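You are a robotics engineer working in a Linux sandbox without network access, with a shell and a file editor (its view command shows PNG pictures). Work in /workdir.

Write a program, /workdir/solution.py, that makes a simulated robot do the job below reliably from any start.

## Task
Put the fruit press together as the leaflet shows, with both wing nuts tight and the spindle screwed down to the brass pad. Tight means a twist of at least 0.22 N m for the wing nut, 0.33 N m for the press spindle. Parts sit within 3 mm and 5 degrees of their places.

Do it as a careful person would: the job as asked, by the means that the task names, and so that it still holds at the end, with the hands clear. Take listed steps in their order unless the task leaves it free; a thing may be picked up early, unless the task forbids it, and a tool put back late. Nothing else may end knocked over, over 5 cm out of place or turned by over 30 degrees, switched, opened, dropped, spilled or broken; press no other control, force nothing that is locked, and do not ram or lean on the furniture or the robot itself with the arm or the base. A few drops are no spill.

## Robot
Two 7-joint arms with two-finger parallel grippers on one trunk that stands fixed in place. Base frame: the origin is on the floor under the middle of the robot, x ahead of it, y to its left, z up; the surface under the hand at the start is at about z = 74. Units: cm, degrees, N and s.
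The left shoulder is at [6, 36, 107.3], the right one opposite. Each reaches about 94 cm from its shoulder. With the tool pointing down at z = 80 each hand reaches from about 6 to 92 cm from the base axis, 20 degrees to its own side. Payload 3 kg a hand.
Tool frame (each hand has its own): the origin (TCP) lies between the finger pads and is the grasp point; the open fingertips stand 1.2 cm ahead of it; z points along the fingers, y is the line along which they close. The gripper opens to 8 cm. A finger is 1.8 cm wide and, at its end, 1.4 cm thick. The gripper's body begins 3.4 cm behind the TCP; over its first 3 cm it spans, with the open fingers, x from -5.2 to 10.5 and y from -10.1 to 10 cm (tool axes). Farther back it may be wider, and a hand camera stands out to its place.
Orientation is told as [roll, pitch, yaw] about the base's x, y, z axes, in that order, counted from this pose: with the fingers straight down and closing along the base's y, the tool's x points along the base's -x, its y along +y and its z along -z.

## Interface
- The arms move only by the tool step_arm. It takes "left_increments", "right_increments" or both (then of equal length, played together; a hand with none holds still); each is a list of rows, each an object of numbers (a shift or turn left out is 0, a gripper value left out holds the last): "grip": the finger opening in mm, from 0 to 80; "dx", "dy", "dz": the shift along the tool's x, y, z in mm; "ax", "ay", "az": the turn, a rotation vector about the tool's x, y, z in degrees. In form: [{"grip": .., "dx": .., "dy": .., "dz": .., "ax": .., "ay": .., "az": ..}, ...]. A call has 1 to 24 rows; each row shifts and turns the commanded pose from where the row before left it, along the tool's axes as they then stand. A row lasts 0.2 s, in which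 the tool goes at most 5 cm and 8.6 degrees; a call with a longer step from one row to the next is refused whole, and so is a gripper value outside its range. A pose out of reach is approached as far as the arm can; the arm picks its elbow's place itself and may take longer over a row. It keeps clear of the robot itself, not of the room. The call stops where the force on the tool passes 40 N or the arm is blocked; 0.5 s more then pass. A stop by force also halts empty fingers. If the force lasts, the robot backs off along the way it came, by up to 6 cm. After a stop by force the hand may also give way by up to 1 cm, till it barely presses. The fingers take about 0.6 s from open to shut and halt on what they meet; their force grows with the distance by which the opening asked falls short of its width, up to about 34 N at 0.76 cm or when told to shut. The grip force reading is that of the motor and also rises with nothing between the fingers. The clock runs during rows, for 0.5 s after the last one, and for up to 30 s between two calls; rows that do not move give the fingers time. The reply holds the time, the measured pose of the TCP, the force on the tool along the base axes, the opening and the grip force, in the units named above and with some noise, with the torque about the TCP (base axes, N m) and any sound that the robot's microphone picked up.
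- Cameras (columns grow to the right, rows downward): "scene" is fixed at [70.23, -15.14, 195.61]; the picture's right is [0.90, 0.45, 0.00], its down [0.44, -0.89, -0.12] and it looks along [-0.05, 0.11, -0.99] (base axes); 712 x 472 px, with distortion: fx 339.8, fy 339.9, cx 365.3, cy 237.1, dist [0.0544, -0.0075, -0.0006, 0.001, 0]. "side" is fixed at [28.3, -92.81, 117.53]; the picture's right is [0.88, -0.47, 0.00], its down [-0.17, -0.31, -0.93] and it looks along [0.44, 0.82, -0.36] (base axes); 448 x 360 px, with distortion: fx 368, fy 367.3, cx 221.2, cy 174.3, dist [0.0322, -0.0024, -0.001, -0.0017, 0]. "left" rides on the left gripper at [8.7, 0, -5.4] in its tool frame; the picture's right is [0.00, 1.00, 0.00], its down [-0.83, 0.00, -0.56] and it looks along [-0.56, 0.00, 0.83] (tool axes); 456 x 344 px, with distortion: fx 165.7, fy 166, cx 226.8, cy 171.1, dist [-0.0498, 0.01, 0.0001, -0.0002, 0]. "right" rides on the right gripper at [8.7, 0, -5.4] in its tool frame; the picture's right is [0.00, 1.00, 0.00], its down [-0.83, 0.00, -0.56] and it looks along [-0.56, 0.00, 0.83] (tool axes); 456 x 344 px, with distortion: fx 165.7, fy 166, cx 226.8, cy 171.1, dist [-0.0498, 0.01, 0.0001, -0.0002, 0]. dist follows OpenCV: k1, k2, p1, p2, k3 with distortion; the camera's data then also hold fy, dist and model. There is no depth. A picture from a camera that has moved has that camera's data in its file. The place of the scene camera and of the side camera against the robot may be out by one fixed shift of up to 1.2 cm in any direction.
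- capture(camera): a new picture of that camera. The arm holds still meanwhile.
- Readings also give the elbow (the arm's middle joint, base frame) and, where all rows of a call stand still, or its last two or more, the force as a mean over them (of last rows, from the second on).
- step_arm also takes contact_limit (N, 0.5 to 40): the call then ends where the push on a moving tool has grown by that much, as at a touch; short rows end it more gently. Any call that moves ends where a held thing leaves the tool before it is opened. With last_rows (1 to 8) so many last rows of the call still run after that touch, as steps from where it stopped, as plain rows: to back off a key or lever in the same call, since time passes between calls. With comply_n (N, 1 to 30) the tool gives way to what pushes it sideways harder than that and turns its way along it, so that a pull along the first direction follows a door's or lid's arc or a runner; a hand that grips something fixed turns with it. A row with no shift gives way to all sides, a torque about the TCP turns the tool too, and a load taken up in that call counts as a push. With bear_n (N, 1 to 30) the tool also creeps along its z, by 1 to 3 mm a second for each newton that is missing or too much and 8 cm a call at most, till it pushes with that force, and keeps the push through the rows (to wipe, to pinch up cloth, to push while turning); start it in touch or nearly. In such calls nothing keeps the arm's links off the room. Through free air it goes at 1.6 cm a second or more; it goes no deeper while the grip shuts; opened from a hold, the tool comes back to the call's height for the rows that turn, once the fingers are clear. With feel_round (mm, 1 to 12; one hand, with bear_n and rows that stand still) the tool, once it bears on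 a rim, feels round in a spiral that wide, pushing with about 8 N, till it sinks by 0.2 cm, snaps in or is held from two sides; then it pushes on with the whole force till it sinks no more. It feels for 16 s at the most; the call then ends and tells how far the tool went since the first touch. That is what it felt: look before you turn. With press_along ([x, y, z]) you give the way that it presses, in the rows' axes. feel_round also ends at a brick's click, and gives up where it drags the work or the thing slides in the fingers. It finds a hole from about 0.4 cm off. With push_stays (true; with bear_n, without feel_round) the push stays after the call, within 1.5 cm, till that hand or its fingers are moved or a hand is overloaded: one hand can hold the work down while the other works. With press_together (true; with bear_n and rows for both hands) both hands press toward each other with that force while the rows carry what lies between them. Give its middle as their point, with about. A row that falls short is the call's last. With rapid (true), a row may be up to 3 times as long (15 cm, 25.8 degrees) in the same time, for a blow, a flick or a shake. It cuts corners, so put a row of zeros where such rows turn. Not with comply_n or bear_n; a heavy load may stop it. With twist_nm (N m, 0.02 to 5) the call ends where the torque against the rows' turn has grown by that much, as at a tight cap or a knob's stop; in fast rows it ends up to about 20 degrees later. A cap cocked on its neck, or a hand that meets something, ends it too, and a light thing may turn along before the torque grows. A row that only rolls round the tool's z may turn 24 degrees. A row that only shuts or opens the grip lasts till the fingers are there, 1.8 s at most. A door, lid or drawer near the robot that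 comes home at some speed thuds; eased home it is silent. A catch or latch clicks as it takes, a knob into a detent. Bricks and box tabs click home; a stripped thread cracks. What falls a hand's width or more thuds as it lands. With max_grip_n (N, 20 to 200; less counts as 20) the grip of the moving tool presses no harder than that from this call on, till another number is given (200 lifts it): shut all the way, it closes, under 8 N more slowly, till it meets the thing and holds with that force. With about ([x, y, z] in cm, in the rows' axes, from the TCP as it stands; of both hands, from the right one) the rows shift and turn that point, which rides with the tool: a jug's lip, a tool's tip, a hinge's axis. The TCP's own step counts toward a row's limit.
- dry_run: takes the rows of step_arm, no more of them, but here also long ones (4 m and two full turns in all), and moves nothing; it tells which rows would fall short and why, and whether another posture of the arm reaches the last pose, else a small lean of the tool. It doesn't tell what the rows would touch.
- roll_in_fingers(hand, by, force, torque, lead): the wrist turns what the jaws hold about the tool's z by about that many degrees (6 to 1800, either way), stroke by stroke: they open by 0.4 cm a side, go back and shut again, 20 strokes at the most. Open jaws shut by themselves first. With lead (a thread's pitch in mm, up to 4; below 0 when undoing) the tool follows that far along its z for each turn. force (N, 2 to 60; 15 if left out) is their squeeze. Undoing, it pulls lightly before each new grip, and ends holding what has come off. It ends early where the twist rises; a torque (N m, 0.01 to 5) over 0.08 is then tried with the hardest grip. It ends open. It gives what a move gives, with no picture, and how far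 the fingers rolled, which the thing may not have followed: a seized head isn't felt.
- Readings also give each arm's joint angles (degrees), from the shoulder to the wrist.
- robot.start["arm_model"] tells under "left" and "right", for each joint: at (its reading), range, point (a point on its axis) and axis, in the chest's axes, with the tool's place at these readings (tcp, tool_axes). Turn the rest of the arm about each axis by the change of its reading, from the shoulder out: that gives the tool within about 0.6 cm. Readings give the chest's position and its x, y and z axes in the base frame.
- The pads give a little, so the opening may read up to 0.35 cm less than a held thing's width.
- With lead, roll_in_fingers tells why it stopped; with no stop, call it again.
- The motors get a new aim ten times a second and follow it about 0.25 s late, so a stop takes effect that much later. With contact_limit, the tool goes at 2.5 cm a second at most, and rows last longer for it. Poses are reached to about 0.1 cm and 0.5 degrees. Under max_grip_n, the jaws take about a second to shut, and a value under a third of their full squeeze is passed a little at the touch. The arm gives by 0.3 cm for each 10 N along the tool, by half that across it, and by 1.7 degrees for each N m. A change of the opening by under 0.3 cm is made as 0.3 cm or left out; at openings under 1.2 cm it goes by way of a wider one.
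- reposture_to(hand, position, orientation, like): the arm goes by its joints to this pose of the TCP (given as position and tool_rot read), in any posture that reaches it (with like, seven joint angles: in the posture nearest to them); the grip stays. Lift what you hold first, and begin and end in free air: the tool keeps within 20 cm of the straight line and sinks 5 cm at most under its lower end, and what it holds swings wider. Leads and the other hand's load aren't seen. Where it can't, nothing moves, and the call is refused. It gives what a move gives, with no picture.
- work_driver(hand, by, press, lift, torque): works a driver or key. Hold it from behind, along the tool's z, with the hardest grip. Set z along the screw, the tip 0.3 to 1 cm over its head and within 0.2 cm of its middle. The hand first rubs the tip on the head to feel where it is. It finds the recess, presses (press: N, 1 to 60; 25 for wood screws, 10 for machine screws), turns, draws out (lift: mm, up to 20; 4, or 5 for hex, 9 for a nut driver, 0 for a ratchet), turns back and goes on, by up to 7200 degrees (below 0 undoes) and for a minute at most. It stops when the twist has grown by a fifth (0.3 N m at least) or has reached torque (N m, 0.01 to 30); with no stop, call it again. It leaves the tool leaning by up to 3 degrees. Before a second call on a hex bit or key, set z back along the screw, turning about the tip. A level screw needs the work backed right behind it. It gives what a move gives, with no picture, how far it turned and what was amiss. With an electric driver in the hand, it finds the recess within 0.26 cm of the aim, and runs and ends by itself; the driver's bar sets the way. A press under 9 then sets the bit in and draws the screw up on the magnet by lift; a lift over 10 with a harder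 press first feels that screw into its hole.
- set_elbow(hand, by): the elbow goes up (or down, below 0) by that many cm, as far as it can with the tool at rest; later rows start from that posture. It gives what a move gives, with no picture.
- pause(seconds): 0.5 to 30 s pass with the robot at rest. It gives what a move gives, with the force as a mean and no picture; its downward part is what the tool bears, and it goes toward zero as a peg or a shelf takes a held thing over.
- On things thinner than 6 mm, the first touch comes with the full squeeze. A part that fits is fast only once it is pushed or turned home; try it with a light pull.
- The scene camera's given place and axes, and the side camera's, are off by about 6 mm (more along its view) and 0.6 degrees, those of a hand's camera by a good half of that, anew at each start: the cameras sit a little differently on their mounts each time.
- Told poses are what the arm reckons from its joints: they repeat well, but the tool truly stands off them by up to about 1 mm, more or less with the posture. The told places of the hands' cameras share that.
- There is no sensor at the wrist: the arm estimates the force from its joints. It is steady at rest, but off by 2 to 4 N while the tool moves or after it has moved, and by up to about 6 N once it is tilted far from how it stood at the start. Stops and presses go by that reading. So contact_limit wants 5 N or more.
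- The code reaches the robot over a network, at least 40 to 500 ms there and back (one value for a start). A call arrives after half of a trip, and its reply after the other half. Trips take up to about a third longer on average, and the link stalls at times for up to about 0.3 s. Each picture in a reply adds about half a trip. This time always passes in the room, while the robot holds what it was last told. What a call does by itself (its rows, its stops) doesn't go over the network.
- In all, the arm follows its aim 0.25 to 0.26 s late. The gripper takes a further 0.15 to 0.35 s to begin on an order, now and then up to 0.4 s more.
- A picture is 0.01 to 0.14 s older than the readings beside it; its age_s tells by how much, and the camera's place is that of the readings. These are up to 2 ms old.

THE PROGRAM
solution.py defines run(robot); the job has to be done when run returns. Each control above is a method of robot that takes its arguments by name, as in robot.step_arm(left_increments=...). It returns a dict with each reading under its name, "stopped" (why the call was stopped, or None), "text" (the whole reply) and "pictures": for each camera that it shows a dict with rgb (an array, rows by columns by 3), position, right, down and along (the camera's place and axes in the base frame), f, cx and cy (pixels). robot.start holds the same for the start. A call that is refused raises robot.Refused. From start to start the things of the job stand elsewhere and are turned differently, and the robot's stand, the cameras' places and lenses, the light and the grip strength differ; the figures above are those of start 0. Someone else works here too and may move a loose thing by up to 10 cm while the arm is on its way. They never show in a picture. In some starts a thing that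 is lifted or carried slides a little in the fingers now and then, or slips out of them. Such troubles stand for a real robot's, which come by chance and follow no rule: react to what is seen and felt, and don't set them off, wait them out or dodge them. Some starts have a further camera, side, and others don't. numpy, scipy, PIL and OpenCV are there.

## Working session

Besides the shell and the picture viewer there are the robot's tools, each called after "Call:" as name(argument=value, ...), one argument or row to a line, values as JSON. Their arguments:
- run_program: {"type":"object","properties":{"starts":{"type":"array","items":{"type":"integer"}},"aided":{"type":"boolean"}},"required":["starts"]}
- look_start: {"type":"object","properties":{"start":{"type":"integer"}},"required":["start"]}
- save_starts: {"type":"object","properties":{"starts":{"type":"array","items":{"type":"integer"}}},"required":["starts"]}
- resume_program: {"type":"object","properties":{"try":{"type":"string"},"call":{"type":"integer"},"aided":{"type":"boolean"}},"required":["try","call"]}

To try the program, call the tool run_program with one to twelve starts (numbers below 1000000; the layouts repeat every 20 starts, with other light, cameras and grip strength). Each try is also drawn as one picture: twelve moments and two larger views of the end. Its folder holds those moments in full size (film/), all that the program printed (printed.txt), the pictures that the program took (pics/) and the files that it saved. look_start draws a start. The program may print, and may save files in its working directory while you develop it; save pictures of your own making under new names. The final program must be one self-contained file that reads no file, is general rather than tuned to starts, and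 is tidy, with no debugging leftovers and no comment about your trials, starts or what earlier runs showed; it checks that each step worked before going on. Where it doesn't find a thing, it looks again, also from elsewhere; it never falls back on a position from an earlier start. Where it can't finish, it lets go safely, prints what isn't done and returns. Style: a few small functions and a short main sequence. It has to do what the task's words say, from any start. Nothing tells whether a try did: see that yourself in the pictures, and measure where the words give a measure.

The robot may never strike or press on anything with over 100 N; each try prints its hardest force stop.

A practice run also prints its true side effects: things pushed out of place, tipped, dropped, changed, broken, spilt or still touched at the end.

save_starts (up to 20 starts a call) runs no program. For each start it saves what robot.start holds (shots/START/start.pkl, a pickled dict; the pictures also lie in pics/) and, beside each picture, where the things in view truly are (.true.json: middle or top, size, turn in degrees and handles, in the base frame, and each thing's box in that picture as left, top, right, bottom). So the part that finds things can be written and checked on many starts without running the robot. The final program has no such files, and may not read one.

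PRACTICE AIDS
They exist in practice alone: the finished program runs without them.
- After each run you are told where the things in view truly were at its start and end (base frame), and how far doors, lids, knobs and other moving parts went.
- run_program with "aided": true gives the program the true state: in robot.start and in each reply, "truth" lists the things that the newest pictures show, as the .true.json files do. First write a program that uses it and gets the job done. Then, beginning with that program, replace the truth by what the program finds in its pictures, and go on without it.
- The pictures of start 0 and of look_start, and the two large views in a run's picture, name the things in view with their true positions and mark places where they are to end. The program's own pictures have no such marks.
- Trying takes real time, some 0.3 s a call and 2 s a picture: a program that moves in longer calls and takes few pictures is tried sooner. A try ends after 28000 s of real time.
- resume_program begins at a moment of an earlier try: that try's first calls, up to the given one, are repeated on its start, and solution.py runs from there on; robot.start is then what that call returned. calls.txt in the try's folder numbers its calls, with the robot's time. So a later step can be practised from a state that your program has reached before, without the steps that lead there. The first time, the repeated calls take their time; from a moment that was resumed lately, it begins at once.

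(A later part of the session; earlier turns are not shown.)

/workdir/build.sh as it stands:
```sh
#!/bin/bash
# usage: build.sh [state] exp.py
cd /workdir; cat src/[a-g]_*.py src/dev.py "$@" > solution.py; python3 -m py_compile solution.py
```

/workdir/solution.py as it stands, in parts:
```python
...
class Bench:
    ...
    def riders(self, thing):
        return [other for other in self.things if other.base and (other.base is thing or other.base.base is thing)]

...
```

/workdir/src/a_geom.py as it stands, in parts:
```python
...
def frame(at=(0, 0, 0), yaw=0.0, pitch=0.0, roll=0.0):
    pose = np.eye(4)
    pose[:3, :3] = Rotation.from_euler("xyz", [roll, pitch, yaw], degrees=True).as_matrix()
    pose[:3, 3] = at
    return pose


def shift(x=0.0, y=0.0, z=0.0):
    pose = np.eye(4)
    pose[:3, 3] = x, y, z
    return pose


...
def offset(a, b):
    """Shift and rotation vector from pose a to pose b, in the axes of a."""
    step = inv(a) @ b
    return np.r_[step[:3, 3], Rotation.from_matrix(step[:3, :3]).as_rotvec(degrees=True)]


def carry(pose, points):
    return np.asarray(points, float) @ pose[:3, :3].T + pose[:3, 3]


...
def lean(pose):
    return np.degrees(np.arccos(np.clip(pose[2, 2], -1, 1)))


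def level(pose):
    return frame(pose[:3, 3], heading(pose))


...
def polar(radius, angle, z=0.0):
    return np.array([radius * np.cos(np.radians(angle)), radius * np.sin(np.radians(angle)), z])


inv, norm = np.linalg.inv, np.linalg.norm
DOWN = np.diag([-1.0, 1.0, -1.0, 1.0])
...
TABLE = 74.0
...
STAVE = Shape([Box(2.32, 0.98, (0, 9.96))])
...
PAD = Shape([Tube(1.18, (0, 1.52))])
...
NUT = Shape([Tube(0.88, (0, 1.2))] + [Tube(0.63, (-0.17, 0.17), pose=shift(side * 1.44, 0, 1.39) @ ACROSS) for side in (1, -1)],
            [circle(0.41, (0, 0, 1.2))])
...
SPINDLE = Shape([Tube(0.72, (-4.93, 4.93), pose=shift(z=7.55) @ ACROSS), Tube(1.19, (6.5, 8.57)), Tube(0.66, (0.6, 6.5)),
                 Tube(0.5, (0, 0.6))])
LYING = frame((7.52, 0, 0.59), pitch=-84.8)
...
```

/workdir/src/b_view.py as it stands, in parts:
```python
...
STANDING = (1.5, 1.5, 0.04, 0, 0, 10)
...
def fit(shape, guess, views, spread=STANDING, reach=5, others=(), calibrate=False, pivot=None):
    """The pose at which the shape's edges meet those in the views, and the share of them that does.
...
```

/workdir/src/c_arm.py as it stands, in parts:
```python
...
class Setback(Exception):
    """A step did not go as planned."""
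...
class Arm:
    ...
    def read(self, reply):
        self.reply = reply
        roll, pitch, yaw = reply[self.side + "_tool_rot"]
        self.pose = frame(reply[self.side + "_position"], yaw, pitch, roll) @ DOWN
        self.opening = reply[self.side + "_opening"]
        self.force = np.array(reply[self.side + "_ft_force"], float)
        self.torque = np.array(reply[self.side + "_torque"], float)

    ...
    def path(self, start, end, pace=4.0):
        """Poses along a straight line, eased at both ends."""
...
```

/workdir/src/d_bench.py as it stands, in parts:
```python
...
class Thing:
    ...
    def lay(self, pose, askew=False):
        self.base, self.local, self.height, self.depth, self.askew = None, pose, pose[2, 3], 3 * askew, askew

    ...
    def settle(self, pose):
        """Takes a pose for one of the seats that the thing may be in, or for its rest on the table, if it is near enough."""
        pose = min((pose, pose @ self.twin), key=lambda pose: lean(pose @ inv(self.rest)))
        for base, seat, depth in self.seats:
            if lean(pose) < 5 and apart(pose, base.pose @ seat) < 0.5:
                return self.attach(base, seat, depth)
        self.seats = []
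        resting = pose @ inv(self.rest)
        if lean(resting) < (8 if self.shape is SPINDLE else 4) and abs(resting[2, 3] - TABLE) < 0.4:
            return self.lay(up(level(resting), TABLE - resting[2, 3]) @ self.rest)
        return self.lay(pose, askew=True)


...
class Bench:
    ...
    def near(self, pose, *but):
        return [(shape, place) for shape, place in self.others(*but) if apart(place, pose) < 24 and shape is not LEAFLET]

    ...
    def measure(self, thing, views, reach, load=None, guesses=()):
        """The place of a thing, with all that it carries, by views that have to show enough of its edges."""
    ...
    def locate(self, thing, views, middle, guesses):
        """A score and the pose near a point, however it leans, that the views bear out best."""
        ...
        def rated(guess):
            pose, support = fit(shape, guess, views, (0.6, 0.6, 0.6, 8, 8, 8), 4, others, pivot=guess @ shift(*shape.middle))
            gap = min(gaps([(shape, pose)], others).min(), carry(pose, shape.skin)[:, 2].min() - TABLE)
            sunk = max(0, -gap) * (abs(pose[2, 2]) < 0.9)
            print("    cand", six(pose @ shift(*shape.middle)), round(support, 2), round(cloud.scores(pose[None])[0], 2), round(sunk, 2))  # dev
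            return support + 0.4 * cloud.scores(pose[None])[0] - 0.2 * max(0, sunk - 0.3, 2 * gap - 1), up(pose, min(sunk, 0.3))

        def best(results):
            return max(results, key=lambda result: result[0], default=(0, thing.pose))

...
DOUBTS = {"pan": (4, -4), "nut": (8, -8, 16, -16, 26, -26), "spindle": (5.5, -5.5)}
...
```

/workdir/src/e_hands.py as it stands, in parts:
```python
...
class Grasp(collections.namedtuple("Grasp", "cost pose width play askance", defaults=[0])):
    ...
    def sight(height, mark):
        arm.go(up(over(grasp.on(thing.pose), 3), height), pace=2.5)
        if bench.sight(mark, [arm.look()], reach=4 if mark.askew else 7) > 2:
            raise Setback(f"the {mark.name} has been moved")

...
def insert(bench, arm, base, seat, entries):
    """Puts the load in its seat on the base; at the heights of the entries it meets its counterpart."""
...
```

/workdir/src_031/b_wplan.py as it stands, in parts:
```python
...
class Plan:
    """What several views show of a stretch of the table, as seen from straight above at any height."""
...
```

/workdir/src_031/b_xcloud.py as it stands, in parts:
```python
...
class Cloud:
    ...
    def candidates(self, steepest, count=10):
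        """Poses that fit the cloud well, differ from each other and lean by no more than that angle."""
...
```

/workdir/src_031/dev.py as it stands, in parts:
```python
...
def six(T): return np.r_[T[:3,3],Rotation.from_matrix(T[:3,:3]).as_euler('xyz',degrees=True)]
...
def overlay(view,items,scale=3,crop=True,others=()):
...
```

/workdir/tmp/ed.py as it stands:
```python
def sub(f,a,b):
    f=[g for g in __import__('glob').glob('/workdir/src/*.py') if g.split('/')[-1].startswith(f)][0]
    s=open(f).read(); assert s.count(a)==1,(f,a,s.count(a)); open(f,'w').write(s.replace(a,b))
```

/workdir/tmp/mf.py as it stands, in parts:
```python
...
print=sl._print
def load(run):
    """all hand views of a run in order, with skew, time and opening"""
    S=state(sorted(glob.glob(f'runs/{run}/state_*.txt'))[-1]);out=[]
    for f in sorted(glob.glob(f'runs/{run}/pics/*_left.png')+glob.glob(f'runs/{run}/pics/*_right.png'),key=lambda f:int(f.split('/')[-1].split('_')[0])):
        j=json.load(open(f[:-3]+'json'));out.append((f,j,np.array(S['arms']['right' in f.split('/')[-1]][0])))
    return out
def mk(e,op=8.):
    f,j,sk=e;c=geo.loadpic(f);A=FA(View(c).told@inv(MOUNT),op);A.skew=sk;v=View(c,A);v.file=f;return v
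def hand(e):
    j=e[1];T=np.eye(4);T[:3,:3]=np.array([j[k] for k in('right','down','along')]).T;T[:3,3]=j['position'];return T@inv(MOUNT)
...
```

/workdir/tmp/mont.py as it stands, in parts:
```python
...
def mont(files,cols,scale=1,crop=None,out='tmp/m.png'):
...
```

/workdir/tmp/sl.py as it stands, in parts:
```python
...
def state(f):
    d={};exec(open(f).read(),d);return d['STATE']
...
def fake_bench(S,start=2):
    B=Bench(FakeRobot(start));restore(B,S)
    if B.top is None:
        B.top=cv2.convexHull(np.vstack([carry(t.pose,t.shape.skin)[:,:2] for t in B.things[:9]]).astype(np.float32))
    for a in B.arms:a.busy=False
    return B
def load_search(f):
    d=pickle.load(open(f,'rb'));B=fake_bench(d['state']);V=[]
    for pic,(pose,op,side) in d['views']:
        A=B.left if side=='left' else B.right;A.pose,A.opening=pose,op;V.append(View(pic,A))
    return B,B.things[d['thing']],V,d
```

View /workdir/tmp/a.png

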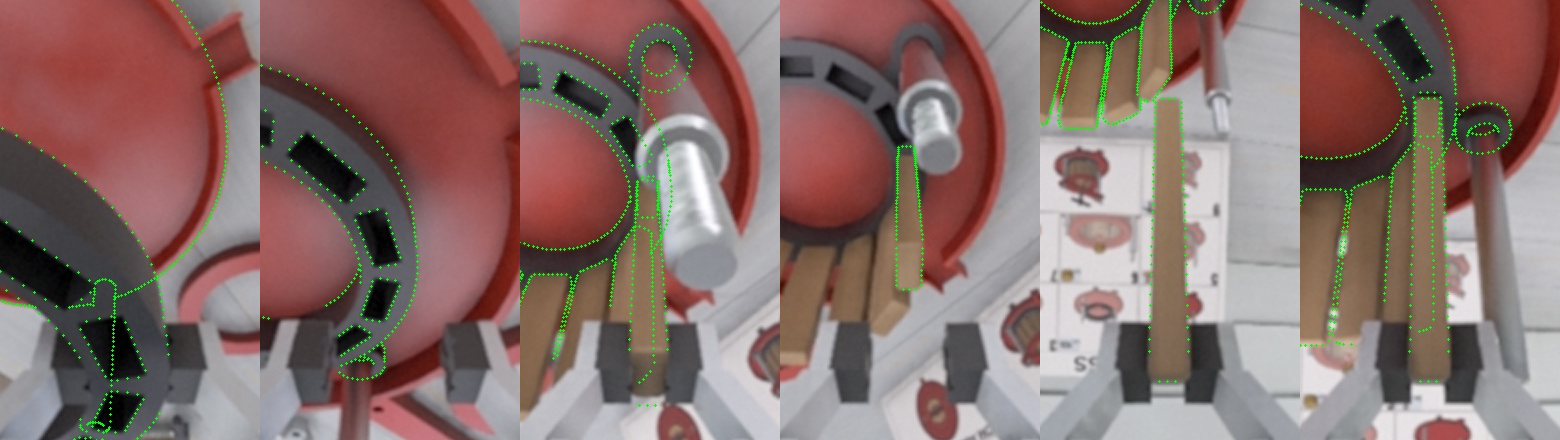

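```bash
cd /workdir; cat > tmp/e3.py <<'E'
from ed import sub
sub('e_','if shape not in (PAD, NUT):','if shape not in (PAD, NUT, STAVE) or shape is STAVE and arm.knocked:')
sub('e_','''    arm.load, arm.held, thing.local = thing, shift(y=(inv(grasp.pose) - held)[1, 3]) @ held, None
''','''    arm.load, arm.held, arm.knocked, thing.local = thing, shift(y=(inv(grasp.pose) - held)[1, 3]) @ held, False, None
''')
sub('e_','''                break
        else:
            raise Setback(f"the {thing.name} does not go in")''','''                break
            arm.knocked = True
        else:
            raise Setback(f"the {thing.name} does not go in")''')
sub('c_','''self.load, self.held, self.busy, self.calibrated = None, None, True, False''','''self.load, self.held, self.knocked, self.busy, self.calibrated = None, None, False, True, False''')
E
python3 tmp/e3.py; cat > tmp/t20.py <<'E'
from mf import *
sl.print=lambda *a,**k:None
for f in sorted(glob.glob('runs/031_start51/search_0*.pkl')):
    B,T,V,d=load_search(f)
    if T.name!='nut' : continue
    at=d['at'];s,p=B.locate(T,V,at,[]);print(f[-6:-4],len(V),round(s,2),six(p@shift(*T.shape.middle)),at)
E
python3 tmp/t20.py; cat tmp/inj.py tmp/cfg.py
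```

```text
02 3 0.9 [  55.98  -25.98   74.89   -2.08    2.02 -114.19] [ 56.08 -25.84  77.  ]
03 6 0.66 [ 55.92 -25.99  74.93  23.02   9.49  73.92] [ 55.82 -25.83  75.03]
04 3 0.46 [ 56.3  -27.07  74.83  84.44 -21.15 110.58] [ 55.95 -25.96  77.  ]
05 6 0.53 [  56.07  -25.95   75.08  -88.14   15.3  -116.62] [ 56.29 -27.15  75.17]
06 3 0.49 [ 56.12 -26.99  75.07 104.42  22.47 115.21] [ 55.93 -26.01  77.  ]
07 6 0.59 [  56.15  -26.01   74.83 -124.56    2.12 -118.29] [ 55.4  -27.2   74.97]
08 3 0.29 [  86.37  -18.33   81.31   64.06  -18.81 -112.54] [ 77.93 -26.01  77.  ]
09 3 0.31 [ 84.84  -2.96  76.82 -61.38  51.33  25.1 ] [ 86.22 -18.59  77.  ]

# ---- drop injection (development only)
INJ=dict(t=None,n=0,rng=None,done=set(),count=0)
_take,_send,_retrieve,_steps=take,Arm.send,retrieve,steps
def take(bench,arm,thing,grasp):
    askew=thing.askew;_take(bench,arm,thing,grasp)
    if INJ['rng'] is None: INJ['rng']=np.random.default_rng(int(abs(bench.pan.pose[0,3])*1e4)+SEED)
    INJ['t']=None
    if not askew and id(thing) not in INJ['done']:
        INJ['done'].add(id(thing))
        if INJ['rng'].random()<CHANCE.get(thing.name,0): INJ['t']=arm.reply['clock']+INJ['rng'].uniform(*WHEN)
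def send(self,rows,**o):
    if self.load and INJ['t'] is not None and not o:
        k=max(0,int((INJ['t']-self.reply['clock']-.5)/.2))
        if k<len(rows):
            rows=[dict(r) for r in rows[:k+4]];rows[k]['grip']=self.opening*10+7;INJ['t']=None;INJ['count']+=1
            print('@@@ INJECT',self.load.name,'at',six(self.aim)[:3]);_send(self,rows);_send(self,[{},{}]);return _send(self,[{'grip':0.0}])
    return _send(self,rows,**o)
Arm.send=send
def retrieve(bench,thing):
    try:
        _retrieve(bench,thing)
        if thing in bench.staves and not thing.sure and not thing.askew: raise NoWay('not found')
    except NoWay as e:
        print('@@@ GIVE UP',thing.name,e)
        if thing not in bench.staves: INJ['count']=99;raise
        thing.askew=False;bench.staves.remove(thing)
def steps(bench):
    if max(a.reply['clock'] for a in bench.arms)>LIMIT or INJ['count']>=99: return
    for s in _steps(bench):
        if s[0]==UNTIL: return
        yield s

SEED,CHANCE,WHEN,LIMIT,UNTIL=0,dict(stave=0.8,ring=0.0),(1.0,9.0),620,'the hoop'
```

```bash
cd /workdir; cat > tmp/e4.py <<'E'
from ed import sub
sub('d_','''        score, pose = best(map(rated, [*guesses, *cloud.candidates(65 if thing in (self.ring, self.hoop) else 180, 6)]))
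''','''        if thing.marks:
            standing = Plan(views, middle, 18).best(thing.marks, range(0, thing.period or 1, 5))[0] @ thing.rest
            guesses = [*guesses, standing, *(standing @ frame(yaw=turn) for turn in DOUBTS.get(thing.name, ()))]
        score, pose = best(map(rated, [*guesses, *cloud.candidates(65 if thing in (self.ring, self.hoop) else 180, 6)]))
        if score and thing in self.nuts:
            spot = (*carry(pose, shape.middle)[:2], TABLE + 0.88)
            score, pose = best([(score, pose)] + [rated(frame(spot, yaw, pitch, 90) @ shift(z=-0.8))
                                                  for yaw in range(0, 360, 30) for pitch in (0, 20, -20)])
''')
E
python3 tmp/e4.py; time python3 tmp/t20.py; sed -n 1,30p tmp/t6.py
```

```text
02 3 0.91 [ 55.97 -25.98  74.91   0.64  -0.63  64.63] [ 56.08 -25.84  77.  ]
03 6 0.86 [ 55.99 -25.97  74.91   0.84  -1.16  66.47] [ 55.82 -25.83  75.03]
04 3 0.8 [ 55.99 -25.97  74.93  -0.47  -3.28  66.75] [ 55.95 -25.96  77.  ]
05 6 0.83 [ 56.   -25.96  74.94  -2.37  -2.31  66.25] [ 56.29 -27.15  75.17]
06 3 0.8 [ 56.02 -25.98  74.98  -0.24  -1.2   65.24] [ 55.93 -26.01  77.  ]
07 6 0.83 [ 56.   -25.96  74.91   0.48  -2.    66.93] [ 55.4  -27.2   74.97]
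08 3 0.29 [  86.37  -18.33   81.31   64.06  -18.81 -112.54] [ 77.93 -26.01  77.  ]
09 3 0.37 [ 84.6   -3.07  75.2  101.18  -9.18 -86.4 ] [ 86.22 -18.59  77.  ]
from sl import *
import sl,warnings,time;warnings.simplefilter("ignore")
verbose='-v' in sys.argv
if not verbose: sl.print=lambda *a,**k:None
for f in [g for a in sys.argv[1:] if a!='-v' for g in sorted(glob.glob(a))]:
    B,T,V,d=load_search(f)
    if len(V)<6 and not verbose: continue
    t0=time.time();sc,p=B.locate(T,V,d['at'],[]);m=carry(p,T.shape.middle)
    c=[t for t in d['truth'] or [] if T.name in t['name']]
    if not c: _print(f[5:],round(sc,2),six(p@shift(*T.shape.middle)));continue
    t=min(c,key=lambda t:norm(t['centre']-m));z=carry(p,T.shape.skin)[:,2]
    _print(f[5:],round(sc,2),'err',m-t['centre'],'zspan',np.array([z.min(),z.max()])-t['foot_top_z'],'tilt',t['tilt'],round(lean(p)),'yaw',round(wrap(heading(p)-t['yaw'],180)),'%.0fs'%(time.time()-t0))
real	0m50.550s
user	0m52.476s
sys	0m0.400s
```

```bash
cd /workdir; python3 - <<'E'
import sys;sys.path.insert(0,'tmp')
from ed import sub
sub('d_','(8 if self.shape is SPINDLE else 4)','(8 if self.shape in (SPINDLE, NUT, PAD) else 4)')
E
./build.sh; diff <(cat src_031/[a-g]_*.py) <(cat src/[a-g]_*.py) | grep -c '^>' ; grep -n "spot pan\|sight pan\|spot spindle\|sight spindle" runs/031_start49/log.txt | tail -12 | cut -c1-110; grep -n "spot spindle\|sight spindle" runs/031_start47/log.txt | head -12 | cut -c1-110
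```

```text
101
734:spot spindle [ 51.48 -25.68  74.     0.     0.   -25.  ] 0.92
735:  sight spindle [ 0.01 -1.2   0.   -4.97 -0.   -0.45] 0.71
737:  sight spindle [-0.03  0.16  0.03  2.79  0.    0.25] 0.51
738:  sight spindle [ 0.01  0.25 -0.06  3.51  0.    0.32] 0.4
747:spot spindle [ 51.49 -25.69  74.     0.     0.   -25.  ] 0.93
748:  sight spindle [ 0.01 -1.17  0.02 -4.98 -0.   -0.45] 0.71
750:  sight spindle [-0.03  0.12  0.02  2.59 -0.    0.24] 0.5
751:  sight spindle [-0.01  0.25 -0.04  3.54 -0.    0.32] 0.37
761:spot spindle [ 51.49 -25.67  74.     0.     0.   -25.  ] 0.92
762:  sight spindle [ 0.01 -1.2   0.01 -5.08 -0.   -0.46] 0.72
765:  sight spindle [-0.04  0.16  0.02  2.94  0.    0.27] 0.53
766:  sight spindle [ 0.    0.24 -0.06  3.41 -0.    0.31] 0.4
11:spot spindle [ 43.   -35.33  74.     0.     0.   155.  ] 0.85
```

```bash
cd /workdir; cat > tmp/t21.py <<'E'
from mf import *
sl.print=lambda *a,**k:None;sl.snapshot=lambda *a,**k:None
ims=[]
for run in ('031_start49','031_start47','031_start40'):
    B=fake_bench(state(sorted(glob.glob(f'runs/{run}/state_*.txt'))[-1]));L=load(run);T=B.spindle
    if T.base: continue
    log=open(f'runs/{run}/log.txt').read();a=np.array(re.findall(r'spot spindle \[(.*?)\]',log)[-1].split(),float)
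    vs=[mk(e,2.9) for e in L[-9:]];vs=[v for v in vs if norm(v.hand[:2,3]-a[:2])<9]
    T.lay(frame(a[:3],a[5])@LYING)
    for v in vs[-3:]:
        r=[fit(SPINDLE,T.pose@frame(yaw=t),[v],STANDING,6,B.near(T.pose,T),pivot=level(T.pose)) for t in (0,5.5,-5.5,8,-8)]
        print(run,six(v.hand@DOWN)[2:5],[round(float(x[1]),2) for x in r],[offset(level(T.pose),level(x[0]))[[0,1,5]] for x in r[:3]])
    ims.append(overlay(vs[-1],[(SPINDLE,max(r,key=lambda x:x[1])[0])],scale=2))
mont(ims,3,1,None,'tmp/a.png')
E
python3 tmp/t21.py
```

```text
031_start49 [ 84.49  -0.29 -20.19] [0.49, 0.49, 0.46, 0.48, 0.45] [array([-0.02, -0.75, -1.13]), array([-0.03, -0.69,  0.06]), array([-0.02, -0.52, -4.49])]
031_start49 [ 78.51  -0.36 -20.12] [0.43, 0.43, 0.3, 0.36, 0.26] [array([-0.03,  0.15,  4.43]), array([-0.07, -0.26,  0.87]), array([-0.05,  0.36,  1.66])]
031_start49 [ 78.51  -0.36 -20.13] [0.44, 0.45, 0.28, 0.39, 0.14] [array([-0.02,  0.13,  4.39]), array([-0.07, -0.24,  0.89]), array([-0.06,  0.39,  1.8 ])]Traceback (most recent call last):
  File "/workdir/tmp/t21.py", line 13, in <module>
    ims.append(overlay(vs[-1],[(SPINDLE,max(r,key=lambda x:x[1])[0])],scale=2))
                       ~~^^^^
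IndexError: list index out of range
```

View /workdir/tmp/a.png

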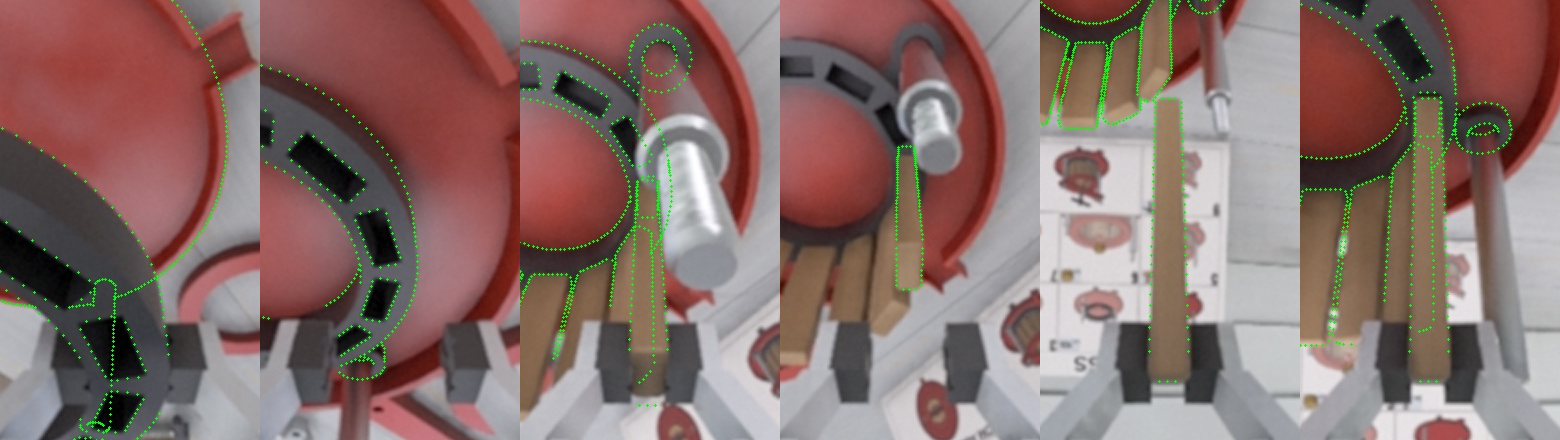

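```bash
cd /workdir; cat > tmp/t21.py <<'E'
from mf import *
sl.print=lambda *a,**k:None;sl.snapshot=lambda *a,**k:None
ims=[]
run='031_start49'
B=fake_bench(state(sorted(glob.glob(f'runs/{run}/state_*.txt'))[-1]));L=load(run);T=B.spindle
log=open(f'runs/{run}/log.txt').read();a=np.array(re.findall(r'spot spindle \[(.*?)\]',log)[-1].split(),float)
vs=[mk(e,2.9) for e in L[-5:-1]]
for v in vs: print(six(v.hand@DOWN))
vs=vs[-3:];P=frame(a[:3],a[5])@LYING
R=[]
for t in (0,5.5,-5.5):
  for dy in (-5,0,5):
    g=frame(a[:3],a[5]+dy)@LYING@frame(yaw=t)
    p,s=fit(SPINDLE,g,vs,(.5,.5,.5,5,5,5),6,B.near(P,T),pivot=g@shift(z=6));R.append((s,p))
    print(t,dy,round(s,2),six(p@inv(LYING)))
s,p=max(R,key=lambda r:r[0])
print([round(float(fit(SPINDLE,p,[v],(.01,)*6,2)[1]),2) for v in vs])
mont([overlay(v,[(SPINDLE,p)],scale=3 if k<2 else 2) for k,v in enumerate(vs)],3,1,None,'tmp/a.png')
E
python3 tmp/t21.py
```

```text
[ 53.54 -51.74  84.34  -0.1   29.63 -18.55]
[ 54.77 -25.62  84.41  -0.03  30.    11.93]
[ 53.65 -27.5   84.49  -0.29 -20.19 -29.93]
[ 53.67 -27.56  78.51  -0.36 -20.12 -27.42]
0 -5 0.56 [ 51.43 -25.9   73.95  -6.51  -0.14 -30.46]
0 0 0.55 [ 51.52 -25.64  73.91  -6.6    2.41 -30.84]
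0 5 0.55 [ 51.53 -25.63  73.91  -6.58   2.35 -30.83]
5.5 -5 0.81 [ 51.21 -26.32  73.99  -6.5   -0.67 -30.39]
5.5 0 0.54 [ 51.52 -25.63  73.91  -6.62   2.42 -30.86]
5.5 5 0.39 [ 51.57 -25.68  73.98  -5.53  -4.16 -28.8 ]
-5.5 -5 0.56 [ 51.43 -25.9   73.95  -6.5   -0.26 -30.45]
-5.5 0 0.54 [ 51.52 -25.63  73.91  -6.57   2.43 -30.83]
-5.5 5 0.54 [ 51.53 -25.63  73.91  -6.56   2.39 -30.82]
[0.73, 0.86, 0.82]
```

View /workdir/tmp/a.png

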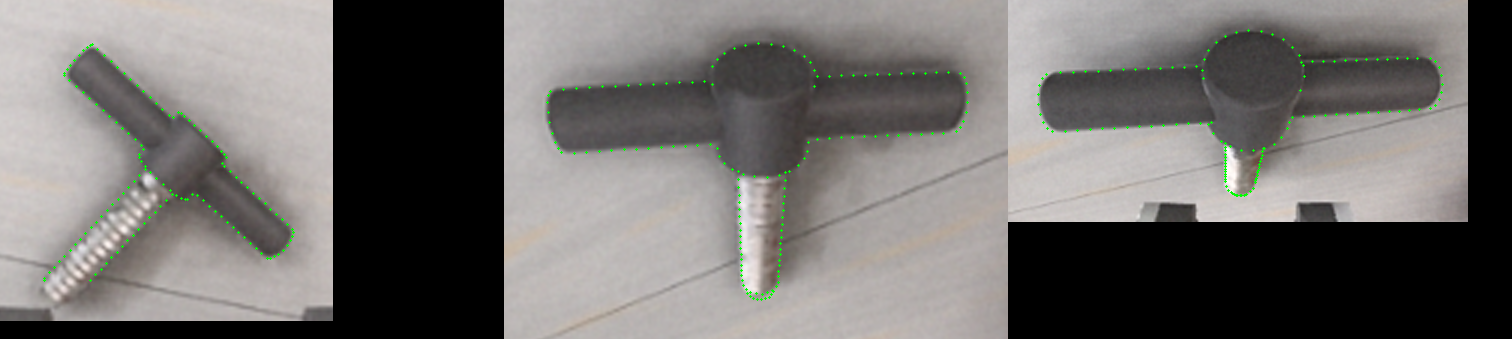

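```bash
cd /workdir; cat > tmp/e5.py <<'E'
from ed import sub
sub('d_','''spread, reach, others, pivot=level(guess))
''','''spread, reach, others,
                       pivot=level(guess @ inv(thing.rest) if rolls else guess))
''')
sub('d_','''        seated = thing.askew and thing.seats
        spread = (0.2, 0.2, 0.04, 0, 0, 2) if seated else (1.5, 1.5, 0.04, 0, 0, 10 * bool(thing.period))
''','''        seated, rolls = thing.askew and thing.seats, thing is self.spindle and not thing.askew and not thing.base
        spread = (0.2, 0.2, 0.04, 0, 0, 2) if seated else (1.5, 1.5, 0.04, 4 * rolls, 0, 10 * bool(thing.period))
''')
sub('d_','''        guesses = [before] + [shift(*polar(0.6, angle)) @ thing.pose for angle in range(0, 360, 90)]
        try:
            self.sight(thing, views, 6, guesses=guesses + [thing.pose @ frame(yaw=turn) for turn in DOUBTS.get(thing.name, ())])
''','''        try:
            self.sight(thing, views, 6, guesses=[before, *thing.guesses(thing.pose)])
''')
sub('d_','''    def put(self, pose, base=None):''','''    def guesses(self, pose):
        """Poses round about one that colours alone have given."""
        doubt = {"pan": (4,), "nut": (9, 18, 27), "spindle": (5,)}.get(self.name, ())
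        return [shift(x, y) @ pose @ inv(self.rest) @ frame(yaw=yaw) @ self.rest
                for x, y in ((0, 0), (0.6, 0), (-0.6, 0), (0, 0.6), (0, -0.6)) for yaw in (0, *doubt, *np.negative(doubt))]

    def put(self, pose, base=None):''')
sub('d_','''DOUBTS = {"pan": (4, -4), "nut": (8, -8, 16, -16, 26, -26), "spindle": (5.5, -5.5)}
''','')
sub('d_','''            guesses = [*guesses, standing, *(standing @ frame(yaw=turn) for turn in DOUBTS.get(thing.name, ()))]
''','''            guesses = [*guesses, *thing.guesses(standing)[:7]]
''')
sub('g_','for roll in (0, 5.5, -5.5, 11, -11)]','for roll in range(-8, 9, 2)]')
sub('e_','''+ 0.02 * max(0, slant - 45))''','''+ 0.02 * max(0, slant - 45) + 2 * abs(hand[2, 1]))''')
E
python3 tmp/e5.py; cat > tmp/t21.py <<'E'
from mf import *
import time
sl.snapshot=lambda *a,**k:None
for run in ('031_start49','031_start47','031_start40','031_start51'):
    L=load(run);log=open(f'runs/{run}/log.txt').read();V=[mk(e,8) for e in L[30:] if abs(lean(hand(e)@DOWN)-30)<1 and 'right' in e[0]]
    fs=sorted(glob.glob(f'runs/{run}/state_*.txt'));B=fake_bench(state(fs[-1]));seen=[]
    for name in ('spindle','nut','pan'):
      for m in re.findall(r'spot %s \[(.*?)\] \S+\n  sight'%name,log):
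        a=np.array(m.split(),float)
        if any(norm(a[:2]-s)<2 for s in seen): continue
        seen.append(a[:2]);D={'spindle':18,'nut':13,'pan':24}[name]
        vs=[v for v in V if norm(carry(v.told,(0,0,D))[:2]-a[:2])<2.5]
        if not vs: continue
        T={'spindle':B.spindle,'nut':B.nuts[0],'pan':B.pan}[name]
        if name!='pan': T.lay(frame(a[:3],a[5])@T.rest)
        t0=time.time();sl.print=lambda *a,**k:out.append(a[-1]);out=[]
        B.near=lambda *a:[]
        try: p=B.measure(T,vs[-1:],6,guesses=T.guesses(T.pose));print(run[4:],name,a[[0,1,5]],'->',six(p@inv(T.rest)),out,'%.1fs'%(time.time()-t0))
        except Setback: print(run[4:],name,'fail',out)
E
python3 tmp/t21.py 2>&1 | sed 's/np.float64//g'
```

```text
start49 spindle [ 45.67 -45.67   0.  ] -> [ 45.97 -46.36  73.99   1.43  -0.06  -0.37] [(0.8)] 0.6s
start49 spindle [ 51.52 -25.71 -30.  ] -> [ 51.25 -26.23  74.01  -3.41  -0.16 -30.27] [(0.72)] 0.6s
start49 nut [ 51. -41. 110.] -> [ 51.   -41.18  74.     0.     0.   124.17] [(0.9)] 1.0s
start49 nut [ 51.33 -20.   105.  ] -> [ 51.2  -19.94  74.     0.     0.    83.28] [(0.87)] 0.9s
start47 nut [ 63. -29. 160.] -> [ 62.96 -29.03  74.     0.     0.   134.11] [(0.81)] 1.0s
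start40 spindle [ 58.   -46.33 120.  ] -> [ 57.42 -46.79  73.98  -1.42   0.04 123.34] [(0.77)] 0.6s
start40 spindle [ 65.15 -19.29 150.  ] -> [ 64.69 -19.8   74.     0.66   0.03 150.28] [(0.71)] 0.6s
start40 nut [ 60.33 -19.33 125.  ] -> [ 60.23 -19.38  74.     0.     0.   155.22] [(0.93)] 0.9s
start51 nut [ 38.67 -44.    55.  ] -> [ 38.48 -44.02  74.01   0.     0.    60.93] [(0.91)] 1.0s
start51 pan [59.29 -3.9   0.  ] -> [ 58.65  -4.14  74.     0.     0.   -85.11] [(0.49)] 4.0s
```

```bash
cd /workdir; python3 - <<'E'
import sys;sys.path.insert(0,'tmp')
from ed import sub
sub('d_','"nut": (9, 18, 27)','"nut": (10, 20, 30, 45)')
sub('d_','[:7]]','[:9]]')
sub('d_','(0.3 if load or thing.askew else 0.45)','(0.3 if load or thing.askew or self.riders(thing) else 0.45)')
E
./build.sh; python3 -m pyflakes solution.py 2>&1 | head; cat tmp/t10.py | head -40
```

```text
python3.13: No module named pyflakes
from t8 import *
import t8,re
print=sl._print
lay={}
for r in sorted(glob.glob('runs/*_start*')):
    fs=sorted(glob.glob(r+'/state_*.txt'))
    if int(r[5:8])>=24 and len(fs)>3:
        S=state(fs[1])
        if len(S['things'])==24 and S['things'][1][0] is None and S['things'][0][1] is not None: lay[int(r.split('start')[1])%20]=[None if l is None else np.array(l) for b,l in S['things']]
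def d(h): return '[%s]'%','.join('%.0f'%v for v in six(h@DOWN)[[0,1,4,5]])
def take(b,a,t,g): L.append('%s:%s'%(t.name,a.side[0])+d(g.on(t.pose)));a.load,a.held=t,inv(g.pose);t.loosen();t.local=None
def insert(b,a,base,seat,e): t=a.load;t.attach(base,seat,e[0]);a.load=None;L[-1]+='>'+d(t.pose@inv(a.held))
def set_down(b,a,p): t=a.load;t.lay(p);a.load=None;L[-1]+='>ASIDE'+d(p@inv(a.held))
def fasten(b,a,top,*k): t=a.load;t.attach(b.bar,up(top,-1),0);a.load=None;L[-1]+='>%.1f'%a.stretch(t.pose@inv(a.held))
sl.take,sl.insert,sl.set_down,sl.fasten=take,insert,set_down,fasten;sl.sight_rods=lambda *a:None
Bench.travel=Bench.sight=lambda *a,**k:None;Arm.look=lambda s:None
for s in map(int,sys.argv[1:]) if len(sys.argv)>1 else sorted(lay):
    B,n=bench(s);t=time.time();L=[]
    for th,p in list(zip(B.things[:12],lay[s]))[1:]:
        if th is not B.rack and p is not None: th.lay(p)
    B.top=cv2.convexHull(np.vstack([carry(t.pose,t.shape.skin)[:,:2] for t in B.things[:9]]).astype(np.float32))
    for a in B.arms:a.calibrated=True
    try:
        for _ in range(20):
            name,step,*args=next(steps(B),(None,None))
            if not step:break
            if name=='the staves':
                for a,b in zip(B.staves,SOCKETS):a.attach(B.ring,b,1.6)
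            else: step(B,*args)
    except NoWay as e: L.append('NOWAY '+str(e))
    print(s,' '.join(L),'%.0fs'%(time.time()-t))
```

```bash
cd /workdir; cat > tmp/flake.py <<'E'
import ast,sys,builtins,symtable
src=open(sys.argv[1]).read();top=symtable.symtable(src,'s','exec');G={s.get_name() for s in top.get_symbols() if s.is_assigned() or s.is_imported() or s.is_namespace()}|set(dir(builtins))
used=set()
def walk(t):
    for s in t.get_symbols():
        if s.is_referenced() and (s.is_global() or t is top):
            used.add(s.get_name())
            if s.get_name() not in G: print('undefined',s.get_name(),'in',t.get_name())
    for c in t.get_children(): walk(c)
walk(top);print('unused',sorted(G-set(dir(builtins))-used))
print('long',[i+1 for i,l in enumerate(src.split('\n')) if len(l)>140][:20])
E
python3 tmp/flake.py solution.py | cut -c1-300; timeout 500 python3 tmp/t10.py 0 7 9 2>&1 | cut -c1-700
```

```text
undefined STATE in restore
unused ['ROD', 'lit', 'radii', 'restore', 'run', 'save', 'time', 'x']
long [1027, 1103, 1128, 1198, 1660, 1697, 1698, 1700, 1717, 1720, 1727, 1732]
0 ring:l[81,38,0,-35]>[68,0,0,-78] hoop:r[82,-27,0,90]>[68,3,0,72] ram:r[79,-49,0,30]>[74,1,0,42] pad:r[59,-14,0,60]>[74,1,0,72] bar:r[69,-26,0,90]>[74,1,0,87] nut:r[65,-20,0,100]>-7.3 nut:l[60,-19,0,-175]>-7.4 spindle:r[56,-47,0,30]>ASIDE[66,-22,0,60] spindle:r[64,-18,-13,151]>[61,-40,72,47] spindle:r[60,-40,0,-45]>-2.3 8s
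7 ring:l[61,42,0,-0]>[61,3,0,-126] hoop:r[67,-20,0,60]>[62,6,0,84] ram:r[73,-41,0,45]>[56,6,0,129] pad:r[41,-19,0,75]>[56,6,0,84] bar:r[51,-20,0,90]>[56,6,0,84] nut:r[62,-29,0,135]>-20.9 nut:r[41,-12,0,115]>-7.8 spindle:r[44,-33,0,65]>ASIDE[66,-20,0,60] spindle:r[62,-20,-20,150]>[38,-38,65,40] spindle:r[38,-38,0,130]>-13.9 12s
9 ring:l[70,20,0,-60]>[63,-12,0,-71] hoop:r[74,-36,0,45]>[75,-11,0,79] ram:r[78,-52,0,30]>[69,-10,0,49] pad:r[52,-36,0,45]>[69,-10,0,64] bar:r[59,-51,0,95]>[69,-10,0,94] nut:r[50,-42,0,45]>-14.6 nut:r[51,-20,0,90]>-8.9 spindle:r[45,-44,0,90]>ASIDE[52,-24,0,60] spindle:r[54,-28,-20,-30]>[50,-51,65,20] spindle:r[50,-51,0,110]>-11.7 10s
```

Call:
run_program(
  starts=[12,13,14,15],
)

```text
start 12: the program ran to its end; ended at 1371 s after 889 calls; force stops 8, the hardest at 70 N; side effects: none; picture: runs/032_start12/film.png
truly, at the start (base frame, cm): press pan middle [64.6, -5.2, 82.9], turned 88.0 degrees; socket ring middle [66.5, 20.6, 75.0], turned 83.0 degrees; oak stave middle [48.0, 43.9, 79.6], turned -96.0 degrees; oak stave middle [47.5, 39.3, 79.6], turned -96.0 degrees; oak stave middle [47.0, 34.7, 79.6], turned -96.0 degrees; oak stave middle [46.6, 30.2, 79.6], turned -96.0 degrees; oak stave middle [46.1, 25.6, 79.6], turned -96.0 degrees; oak stave middle [45.6, 21.0, 79.6], turned -96.0 degrees; oak stave middle [54.0, 43.3, 79.6], turned -96.0 degrees; oak stave middle [53.5, 38.7, 79.6], turned -96.0 degrees; oak stave middle [53.0, 34.1, 79.6], turned -96.0 degrees; oak stave middle [52.5, 29.5, 79.6], turned -96.0 degrees; oak stave middle [52.0, 25.0, 79.6], turned -96.0 degrees; oak stave middle [51.5, 20.4, 79.6], turned -96.0 degrees; top hoop middle [69.0, -27.7, 74.7], turned 2.0 degrees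; beech ram middle [72.3, -47.1, 79.4], turned 15.0 degrees
truly, at the end (base frame, cm): press pan middle [64.6, -5.2, 82.9], turned 88.0 degrees; socket ring middle [63.4, -5.1, 78.0], turned 88.0 degrees; oak stave middle [59.3, -0.7, 82.4], turned 43.0 degrees; oak stave middle [62.0, 0.7, 82.4], turned 13.0 degrees; oak stave middle [65.1, 0.7, 82.4], turned -17.0 degrees; oak stave middle [67.8, -1.0, 82.4], turned -47.0 degrees; oak stave middle [69.2, -3.7, 82.4], turned -77.0 degrees; oak stave middle [69.1, -6.8, 82.4], turned -107.0 degrees; oak stave middle [57.7, -3.3, 82.4], turned -107.0 degrees; oak stave middle [57.6, -6.4, 82.4], turned -77.0 degrees; oak stave middle [59.0, -9.1, 82.4], turned -47.0 degrees; oak stave middle [61.7, -10.8, 82.4], turned 164.0 degrees; oak stave middle [64.8, -10.9, 82.4], turned 13.0 degrees; oak stave middle [67.5, -9.4, 82.4], turned -137.0 degrees; top hoop middle [63.4, -5.0, 86.9], turned 31.0 degrees; beech ram middle [63.3, -5.0, 82.4], turned 29.0 degrees
Setback with the staves: the stave has slipped out of the fingers.
Setback with the spindle: the spindle does not lie in the fingers as it did.
Setback with picking up the spindle: the right hand did not arrive (stopped in row 2 (right hand): the force on the tool passed its limit at 44 N (the readings are from after the stop); the commanded pose is now the measured one).
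Setback with picking up the spindle: the right hand did not arrive (stopped in row 9 (right hand): the force on the tool passed its limit at 54 N (the readings are from after the stop); the commanded pose is now the measured one).
Setback with picking up the spindle: the right hand did not arrive (stopped in row 5 (right hand): the force on the tool passed its limit at 46 N (the readings are from after the stop); the commanded pose is now the measured one).
Setback with picking up the spindle: the right hand did not arrive (stopped in row 4 (right hand): the force on the tool passed its limit at 70 N (the readings are from after the stop); the commanded pose is now the measured one).
Setback with picking up the spindle: the right hand did not arrive (stopped in row 4 (right hand): the force on the tool passed its limit at 54 N (the readings are from after the stop); the commanded pose is now the measured one).
Setback with picking up the spindle: the right hand did not arrive (stopped in row 4 (right hand): the force on the tool passed its limit at 60 N (the readings are from after the stop); the commanded pose is now the measured one).
Setback with picking up the spindle: the right hand did not arrive (stopped in row 4 (right hand): the force on the tool passed its limit at 70 N (the readings are from after the stop); the commanded pose is now the measured one).
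Setback with picking up the spindle: the right hand did not arrive (stopped in row 4 (right hand): the force on the tool passed its limit at 65 N (the readings are from after the stop); the commanded pose is now the measured one).
Not done: picking up the spindle and all that follows.

start 13: the program ran to its end; ended at 2068 s after 1238 calls; force stops 0; side effects: none; picture: runs/032_start13/film.png
truly, at the start (base frame, cm): press pan middle [69.6, -3.6, 82.9], turned -87.0 degrees; socket ring middle [72.7, 26.1, 75.0], turned 54.0 degrees; oak stave middle [50.1, 41.5, 79.6], turned -97.0 degrees; oak stave middle [49.5, 36.9, 79.6], turned -97.0 degrees; oak stave middle [48.9, 32.4, 79.6], turned -97.0 degrees; oak stave middle [48.3, 27.8, 79.6], turned -97.0 degrees; oak stave middle [47.8, 23.3, 79.6], turned -97.0 degrees; oak stave middle [47.2, 18.7, 79.6], turned -97.0 degrees; oak stave middle [56.0, 40.8, 79.6], turned -97.0 degrees; oak stave middle [55.4, 36.2, 79.6], turned -97.0 degrees; oak stave middle [54.9, 31.6, 79.6], turned -97.0 degrees; oak stave middle [54.3, 27.1, 79.6], turned -97.0 degrees; oak stave middle [53.7, 22.5, 79.6], turned -97.0 degrees; oak stave middle [53.1, 17.9, 79.6], turned -97.0 degrees; top hoop middle [76.2, -27.8, 74.7], turned -91.0 degrees; beech ram middle [78.6, -42.9, 79.4], turned 111.0 degrees
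truly, at the end (base frame, cm): press pan middle [69.6, -3.5, 82.9], turned -87.0 degrees; socket ring middle [70.7, -3.5, 78.0], turned 92.0 degrees; oak stave middle [66.3, 0.6, 82.4], turned 48.0 degrees; oak stave middle [68.9, 2.2, 82.4], turned 17.0 degrees; oak stave middle [66.7, -7.8, 82.4], turned -43.0 degrees; oak stave middle [69.4, -9.3, 82.4], turned -13.0 degrees; oak stave middle [72.5, -9.2, 82.4], turned -163.0 degrees; oak stave middle [76.6, -4.7, 82.4], turned 77.0 degrees; oak stave middle [64.9, -2.1, 82.4], turned -102.0 degrees; oak stave middle [72.0, 2.4, 82.4], turned -13.0 degrees; oak stave middle [74.8, 1.0, 82.4], turned -43.0 degrees; oak stave middle [76.4, -1.7, 82.4], turned -73.0 degrees; oak stave middle [65.0, -5.2, 82.4], turned -73.0 degrees; oak stave middle [75.2, -7.5, 82.4], turned -133.0 degrees; top hoop middle [70.7, -3.4, 86.9], turned -79.0 degrees; beech ram middle [70.6, -3.4, 82.4], turned 113.0 degrees
Setback with the staves: the stave has slipped out of the fingers.
Setback with the staves: the stave has slipped out of the fingers.
Setback with the staves: the stave is not where it was.
Setback with the staves: the stave is not where it was.
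Setback with the staves: the stave is not where it was.
Setback with the staves: the stave is not where it was.
Setback with the staves: the stave has slipped out of the fingers.
Setback with the hoop: the hoop has slipped out of the fingers.
The press is together.

start 14: the program ran to its end; ended at 1615 s after 1072 calls; force stops 0; side effects: none; picture: runs/032_start14/film.png
truly, at the start (base frame, cm): press pan middle [53.3, 6.0, 82.9], turned -85.0 degrees; socket ring middle [59.6, 46.0, 75.0], turned 56.0 degrees; oak stave middle [34.0, 49.2, 79.6], turned -92.0 degrees; oak stave middle [33.9, 44.6, 79.6], turned -92.0 degrees; oak stave middle [33.7, 40.0, 79.6], turned -92.0 degrees; oak stave middle [33.6, 35.4, 79.6], turned -92.0 degrees; oak stave middle [33.5, 30.8, 79.6], turned -92.0 degrees; oak stave middle [33.3, 26.2, 79.6], turned -92.0 degrees; oak stave middle [40.0, 49.0, 79.6], turned -92.0 degrees; oak stave middle [39.8, 44.4, 79.6], turned -92.0 degrees; oak stave middle [39.7, 39.8, 79.6], turned -92.0 degrees; oak stave middle [39.6, 35.2, 79.6], turned -92.0 degrees; oak stave middle [39.5, 30.6, 79.6], turned -92.0 degrees; oak stave middle [39.3, 26.0, 79.6], turned -92.0 degrees; top hoop middle [57.9, -21.7, 74.7], turned -115.0 degrees; beech ram middle [66.8, -38.4, 79.4], turned -92.0 degrees
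truly, at the end (base frame, cm): press pan middle [53.3, 6.0, 82.9], turned -85.0 degrees; socket ring middle [54.5, 6.1, 78.0], turned 95.0 degrees; oak stave middle [49.9, 10.0, 82.4], turned 49.0 degrees; oak stave middle [52.5, 11.7, 82.4], turned 20.0 degrees; oak stave middle [55.5, 11.9, 82.4], turned 169.0 degrees; oak stave middle [58.4, 10.6, 82.4], turned -40.0 degrees; oak stave middle [60.2, 8.1, 82.4], turned -71.0 degrees; oak stave middle [60.4, 5.0, 82.4], turned -100.0 degrees; oak stave middle [48.6, 7.2, 82.4], turned -100.0 degrees; oak stave middle [48.8, 4.1, 82.4], turned -70.0 degrees; oak stave middle [50.5, 1.5, 82.4], turned -40.0 degrees; oak stave middle [53.4, 0.2, 82.4], turned 170.0 degrees; oak stave middle [56.5, 0.4, 82.4], turned 20.0 degrees; oak stave middle [59.1, 2.2, 82.4], turned -131.0 degrees; top hoop middle [54.5, 6.1, 86.9], turned -95.0 degrees; beech ram middle [54.5, 6.1, 82.4], turned -88.0 degrees
Setback with the spindle: the spindle is not to be seen in its place.
Setback with the spindle: the spindle is not to be seen in its place.
Setback with picking up the spindle: the right hand did not arrive (out of reach).
Setback with picking up the spindle: the right hand did not arrive (out of reach).
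Setback with picking up the spindle: the right hand did not arrive (out of reach).
Setback with picking up the spindle: the right hand did not arrive (out of reach).
Setback with picking up the spindle: the right hand did not arrive (out of reach).
Setback with picking up the spindle: the right hand did not arrive (out of reach).
Setback with picking up the spindle: the right hand did not arrive (out of reach).
Setback with picking up the spindle: the right hand did not arrive (out of reach).
Not done: picking up the spindle and all that follows.

start 15: the program ran to its end; ended at 1709 s after 1071 calls; force stops 0; side effects: none; picture: runs/032_start15/film.png
truly, at the start (base frame, cm): press pan middle [48.7, -3.6, 82.9], turned -88.0 degrees; socket ring middle [58.5, 31.3, 75.0], turned -105.0 degrees; oak stave middle [37.6, 39.5, 79.6], turned -93.0 degrees; oak stave middle [37.3, 34.9, 79.6], turned -93.0 degrees; oak stave middle [37.1, 30.3, 79.6], turned -93.0 degrees; oak stave middle [36.9, 25.7, 79.6], turned -93.0 degrees; oak stave middle [36.6, 21.1, 79.6], turned -93.0 degrees; oak stave middle [36.4, 16.5, 79.6], turned -93.0 degrees; oak stave middle [43.6, 39.2, 79.6], turned -93.0 degrees; oak stave middle [43.3, 34.6, 79.6], turned -93.0 degrees; oak stave middle [43.1, 30.0, 79.6], turned -93.0 degrees; oak stave middle [42.9, 25.4, 79.6], turned -93.0 degrees; oak stave middle [42.6, 20.8, 79.6], turned -93.0 degrees; oak stave middle [42.4, 16.2, 79.6], turned -93.0 degrees; top hoop middle [60.4, -26.5, 74.7], turned -1.0 degrees; beech ram middle [60.7, -42.1, 79.4], turned -99.0 degrees
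truly, at the end (base frame, cm): press pan middle [48.7, -3.6, 82.9], turned -88.0 degrees; socket ring middle [49.8, -3.6, 78.0], turned -88.0 degrees; oak stave middle [45.4, 0.7, 82.4], turned 47.0 degrees; oak stave middle [48.1, 2.3, 82.4], turned 17.0 degrees; oak stave middle [51.2, 2.5, 82.4], turned -13.0 degrees; oak stave middle [53.8, 0.9, 82.4], turned -43.0 degrees; oak stave middle [55.3, -1.9, 82.4], turned -73.0 degrees; oak stave middle [55.7, -5.0, 82.4], turned -102.0 degrees; oak stave middle [44.0, -2.3, 82.4], turned -104.0 degrees; oak stave middle [44.1, -5.4, 82.4], turned -73.0 degrees; oak stave middle [45.5, -8.3, 82.4], turned -43.0 degrees; oak stave middle [48.4, -9.7, 82.4], turned -13.0 degrees; oak stave middle [51.6, -9.4, 82.4], turned 17.0 degrees; oak stave middle [54.2, -7.7, 82.4], turned -133.0 degrees; top hoop middle [49.4, -4.6, 88.2], turned 33.0 degrees; beech ram middle [60.0, -20.0, 79.4], turned -92.0 degrees
Setback with the ram: the ring is not where it was.
Setback with the ram: the ring is not where it was.
Setback: the right hand did not arrive (out of reach).
Setback with the ram: the ring is not where it was.
Setback with the ram: the ring is not where it was.
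Setback with the ram: the ring is not where it was.
Setback with the ram: the ring is not where it was.
Setback with the ram: the pan is not to be seen in its place.
Setback with the ram: the pan is not to be seen in its place.
Not done: the ram and all that follows.
```

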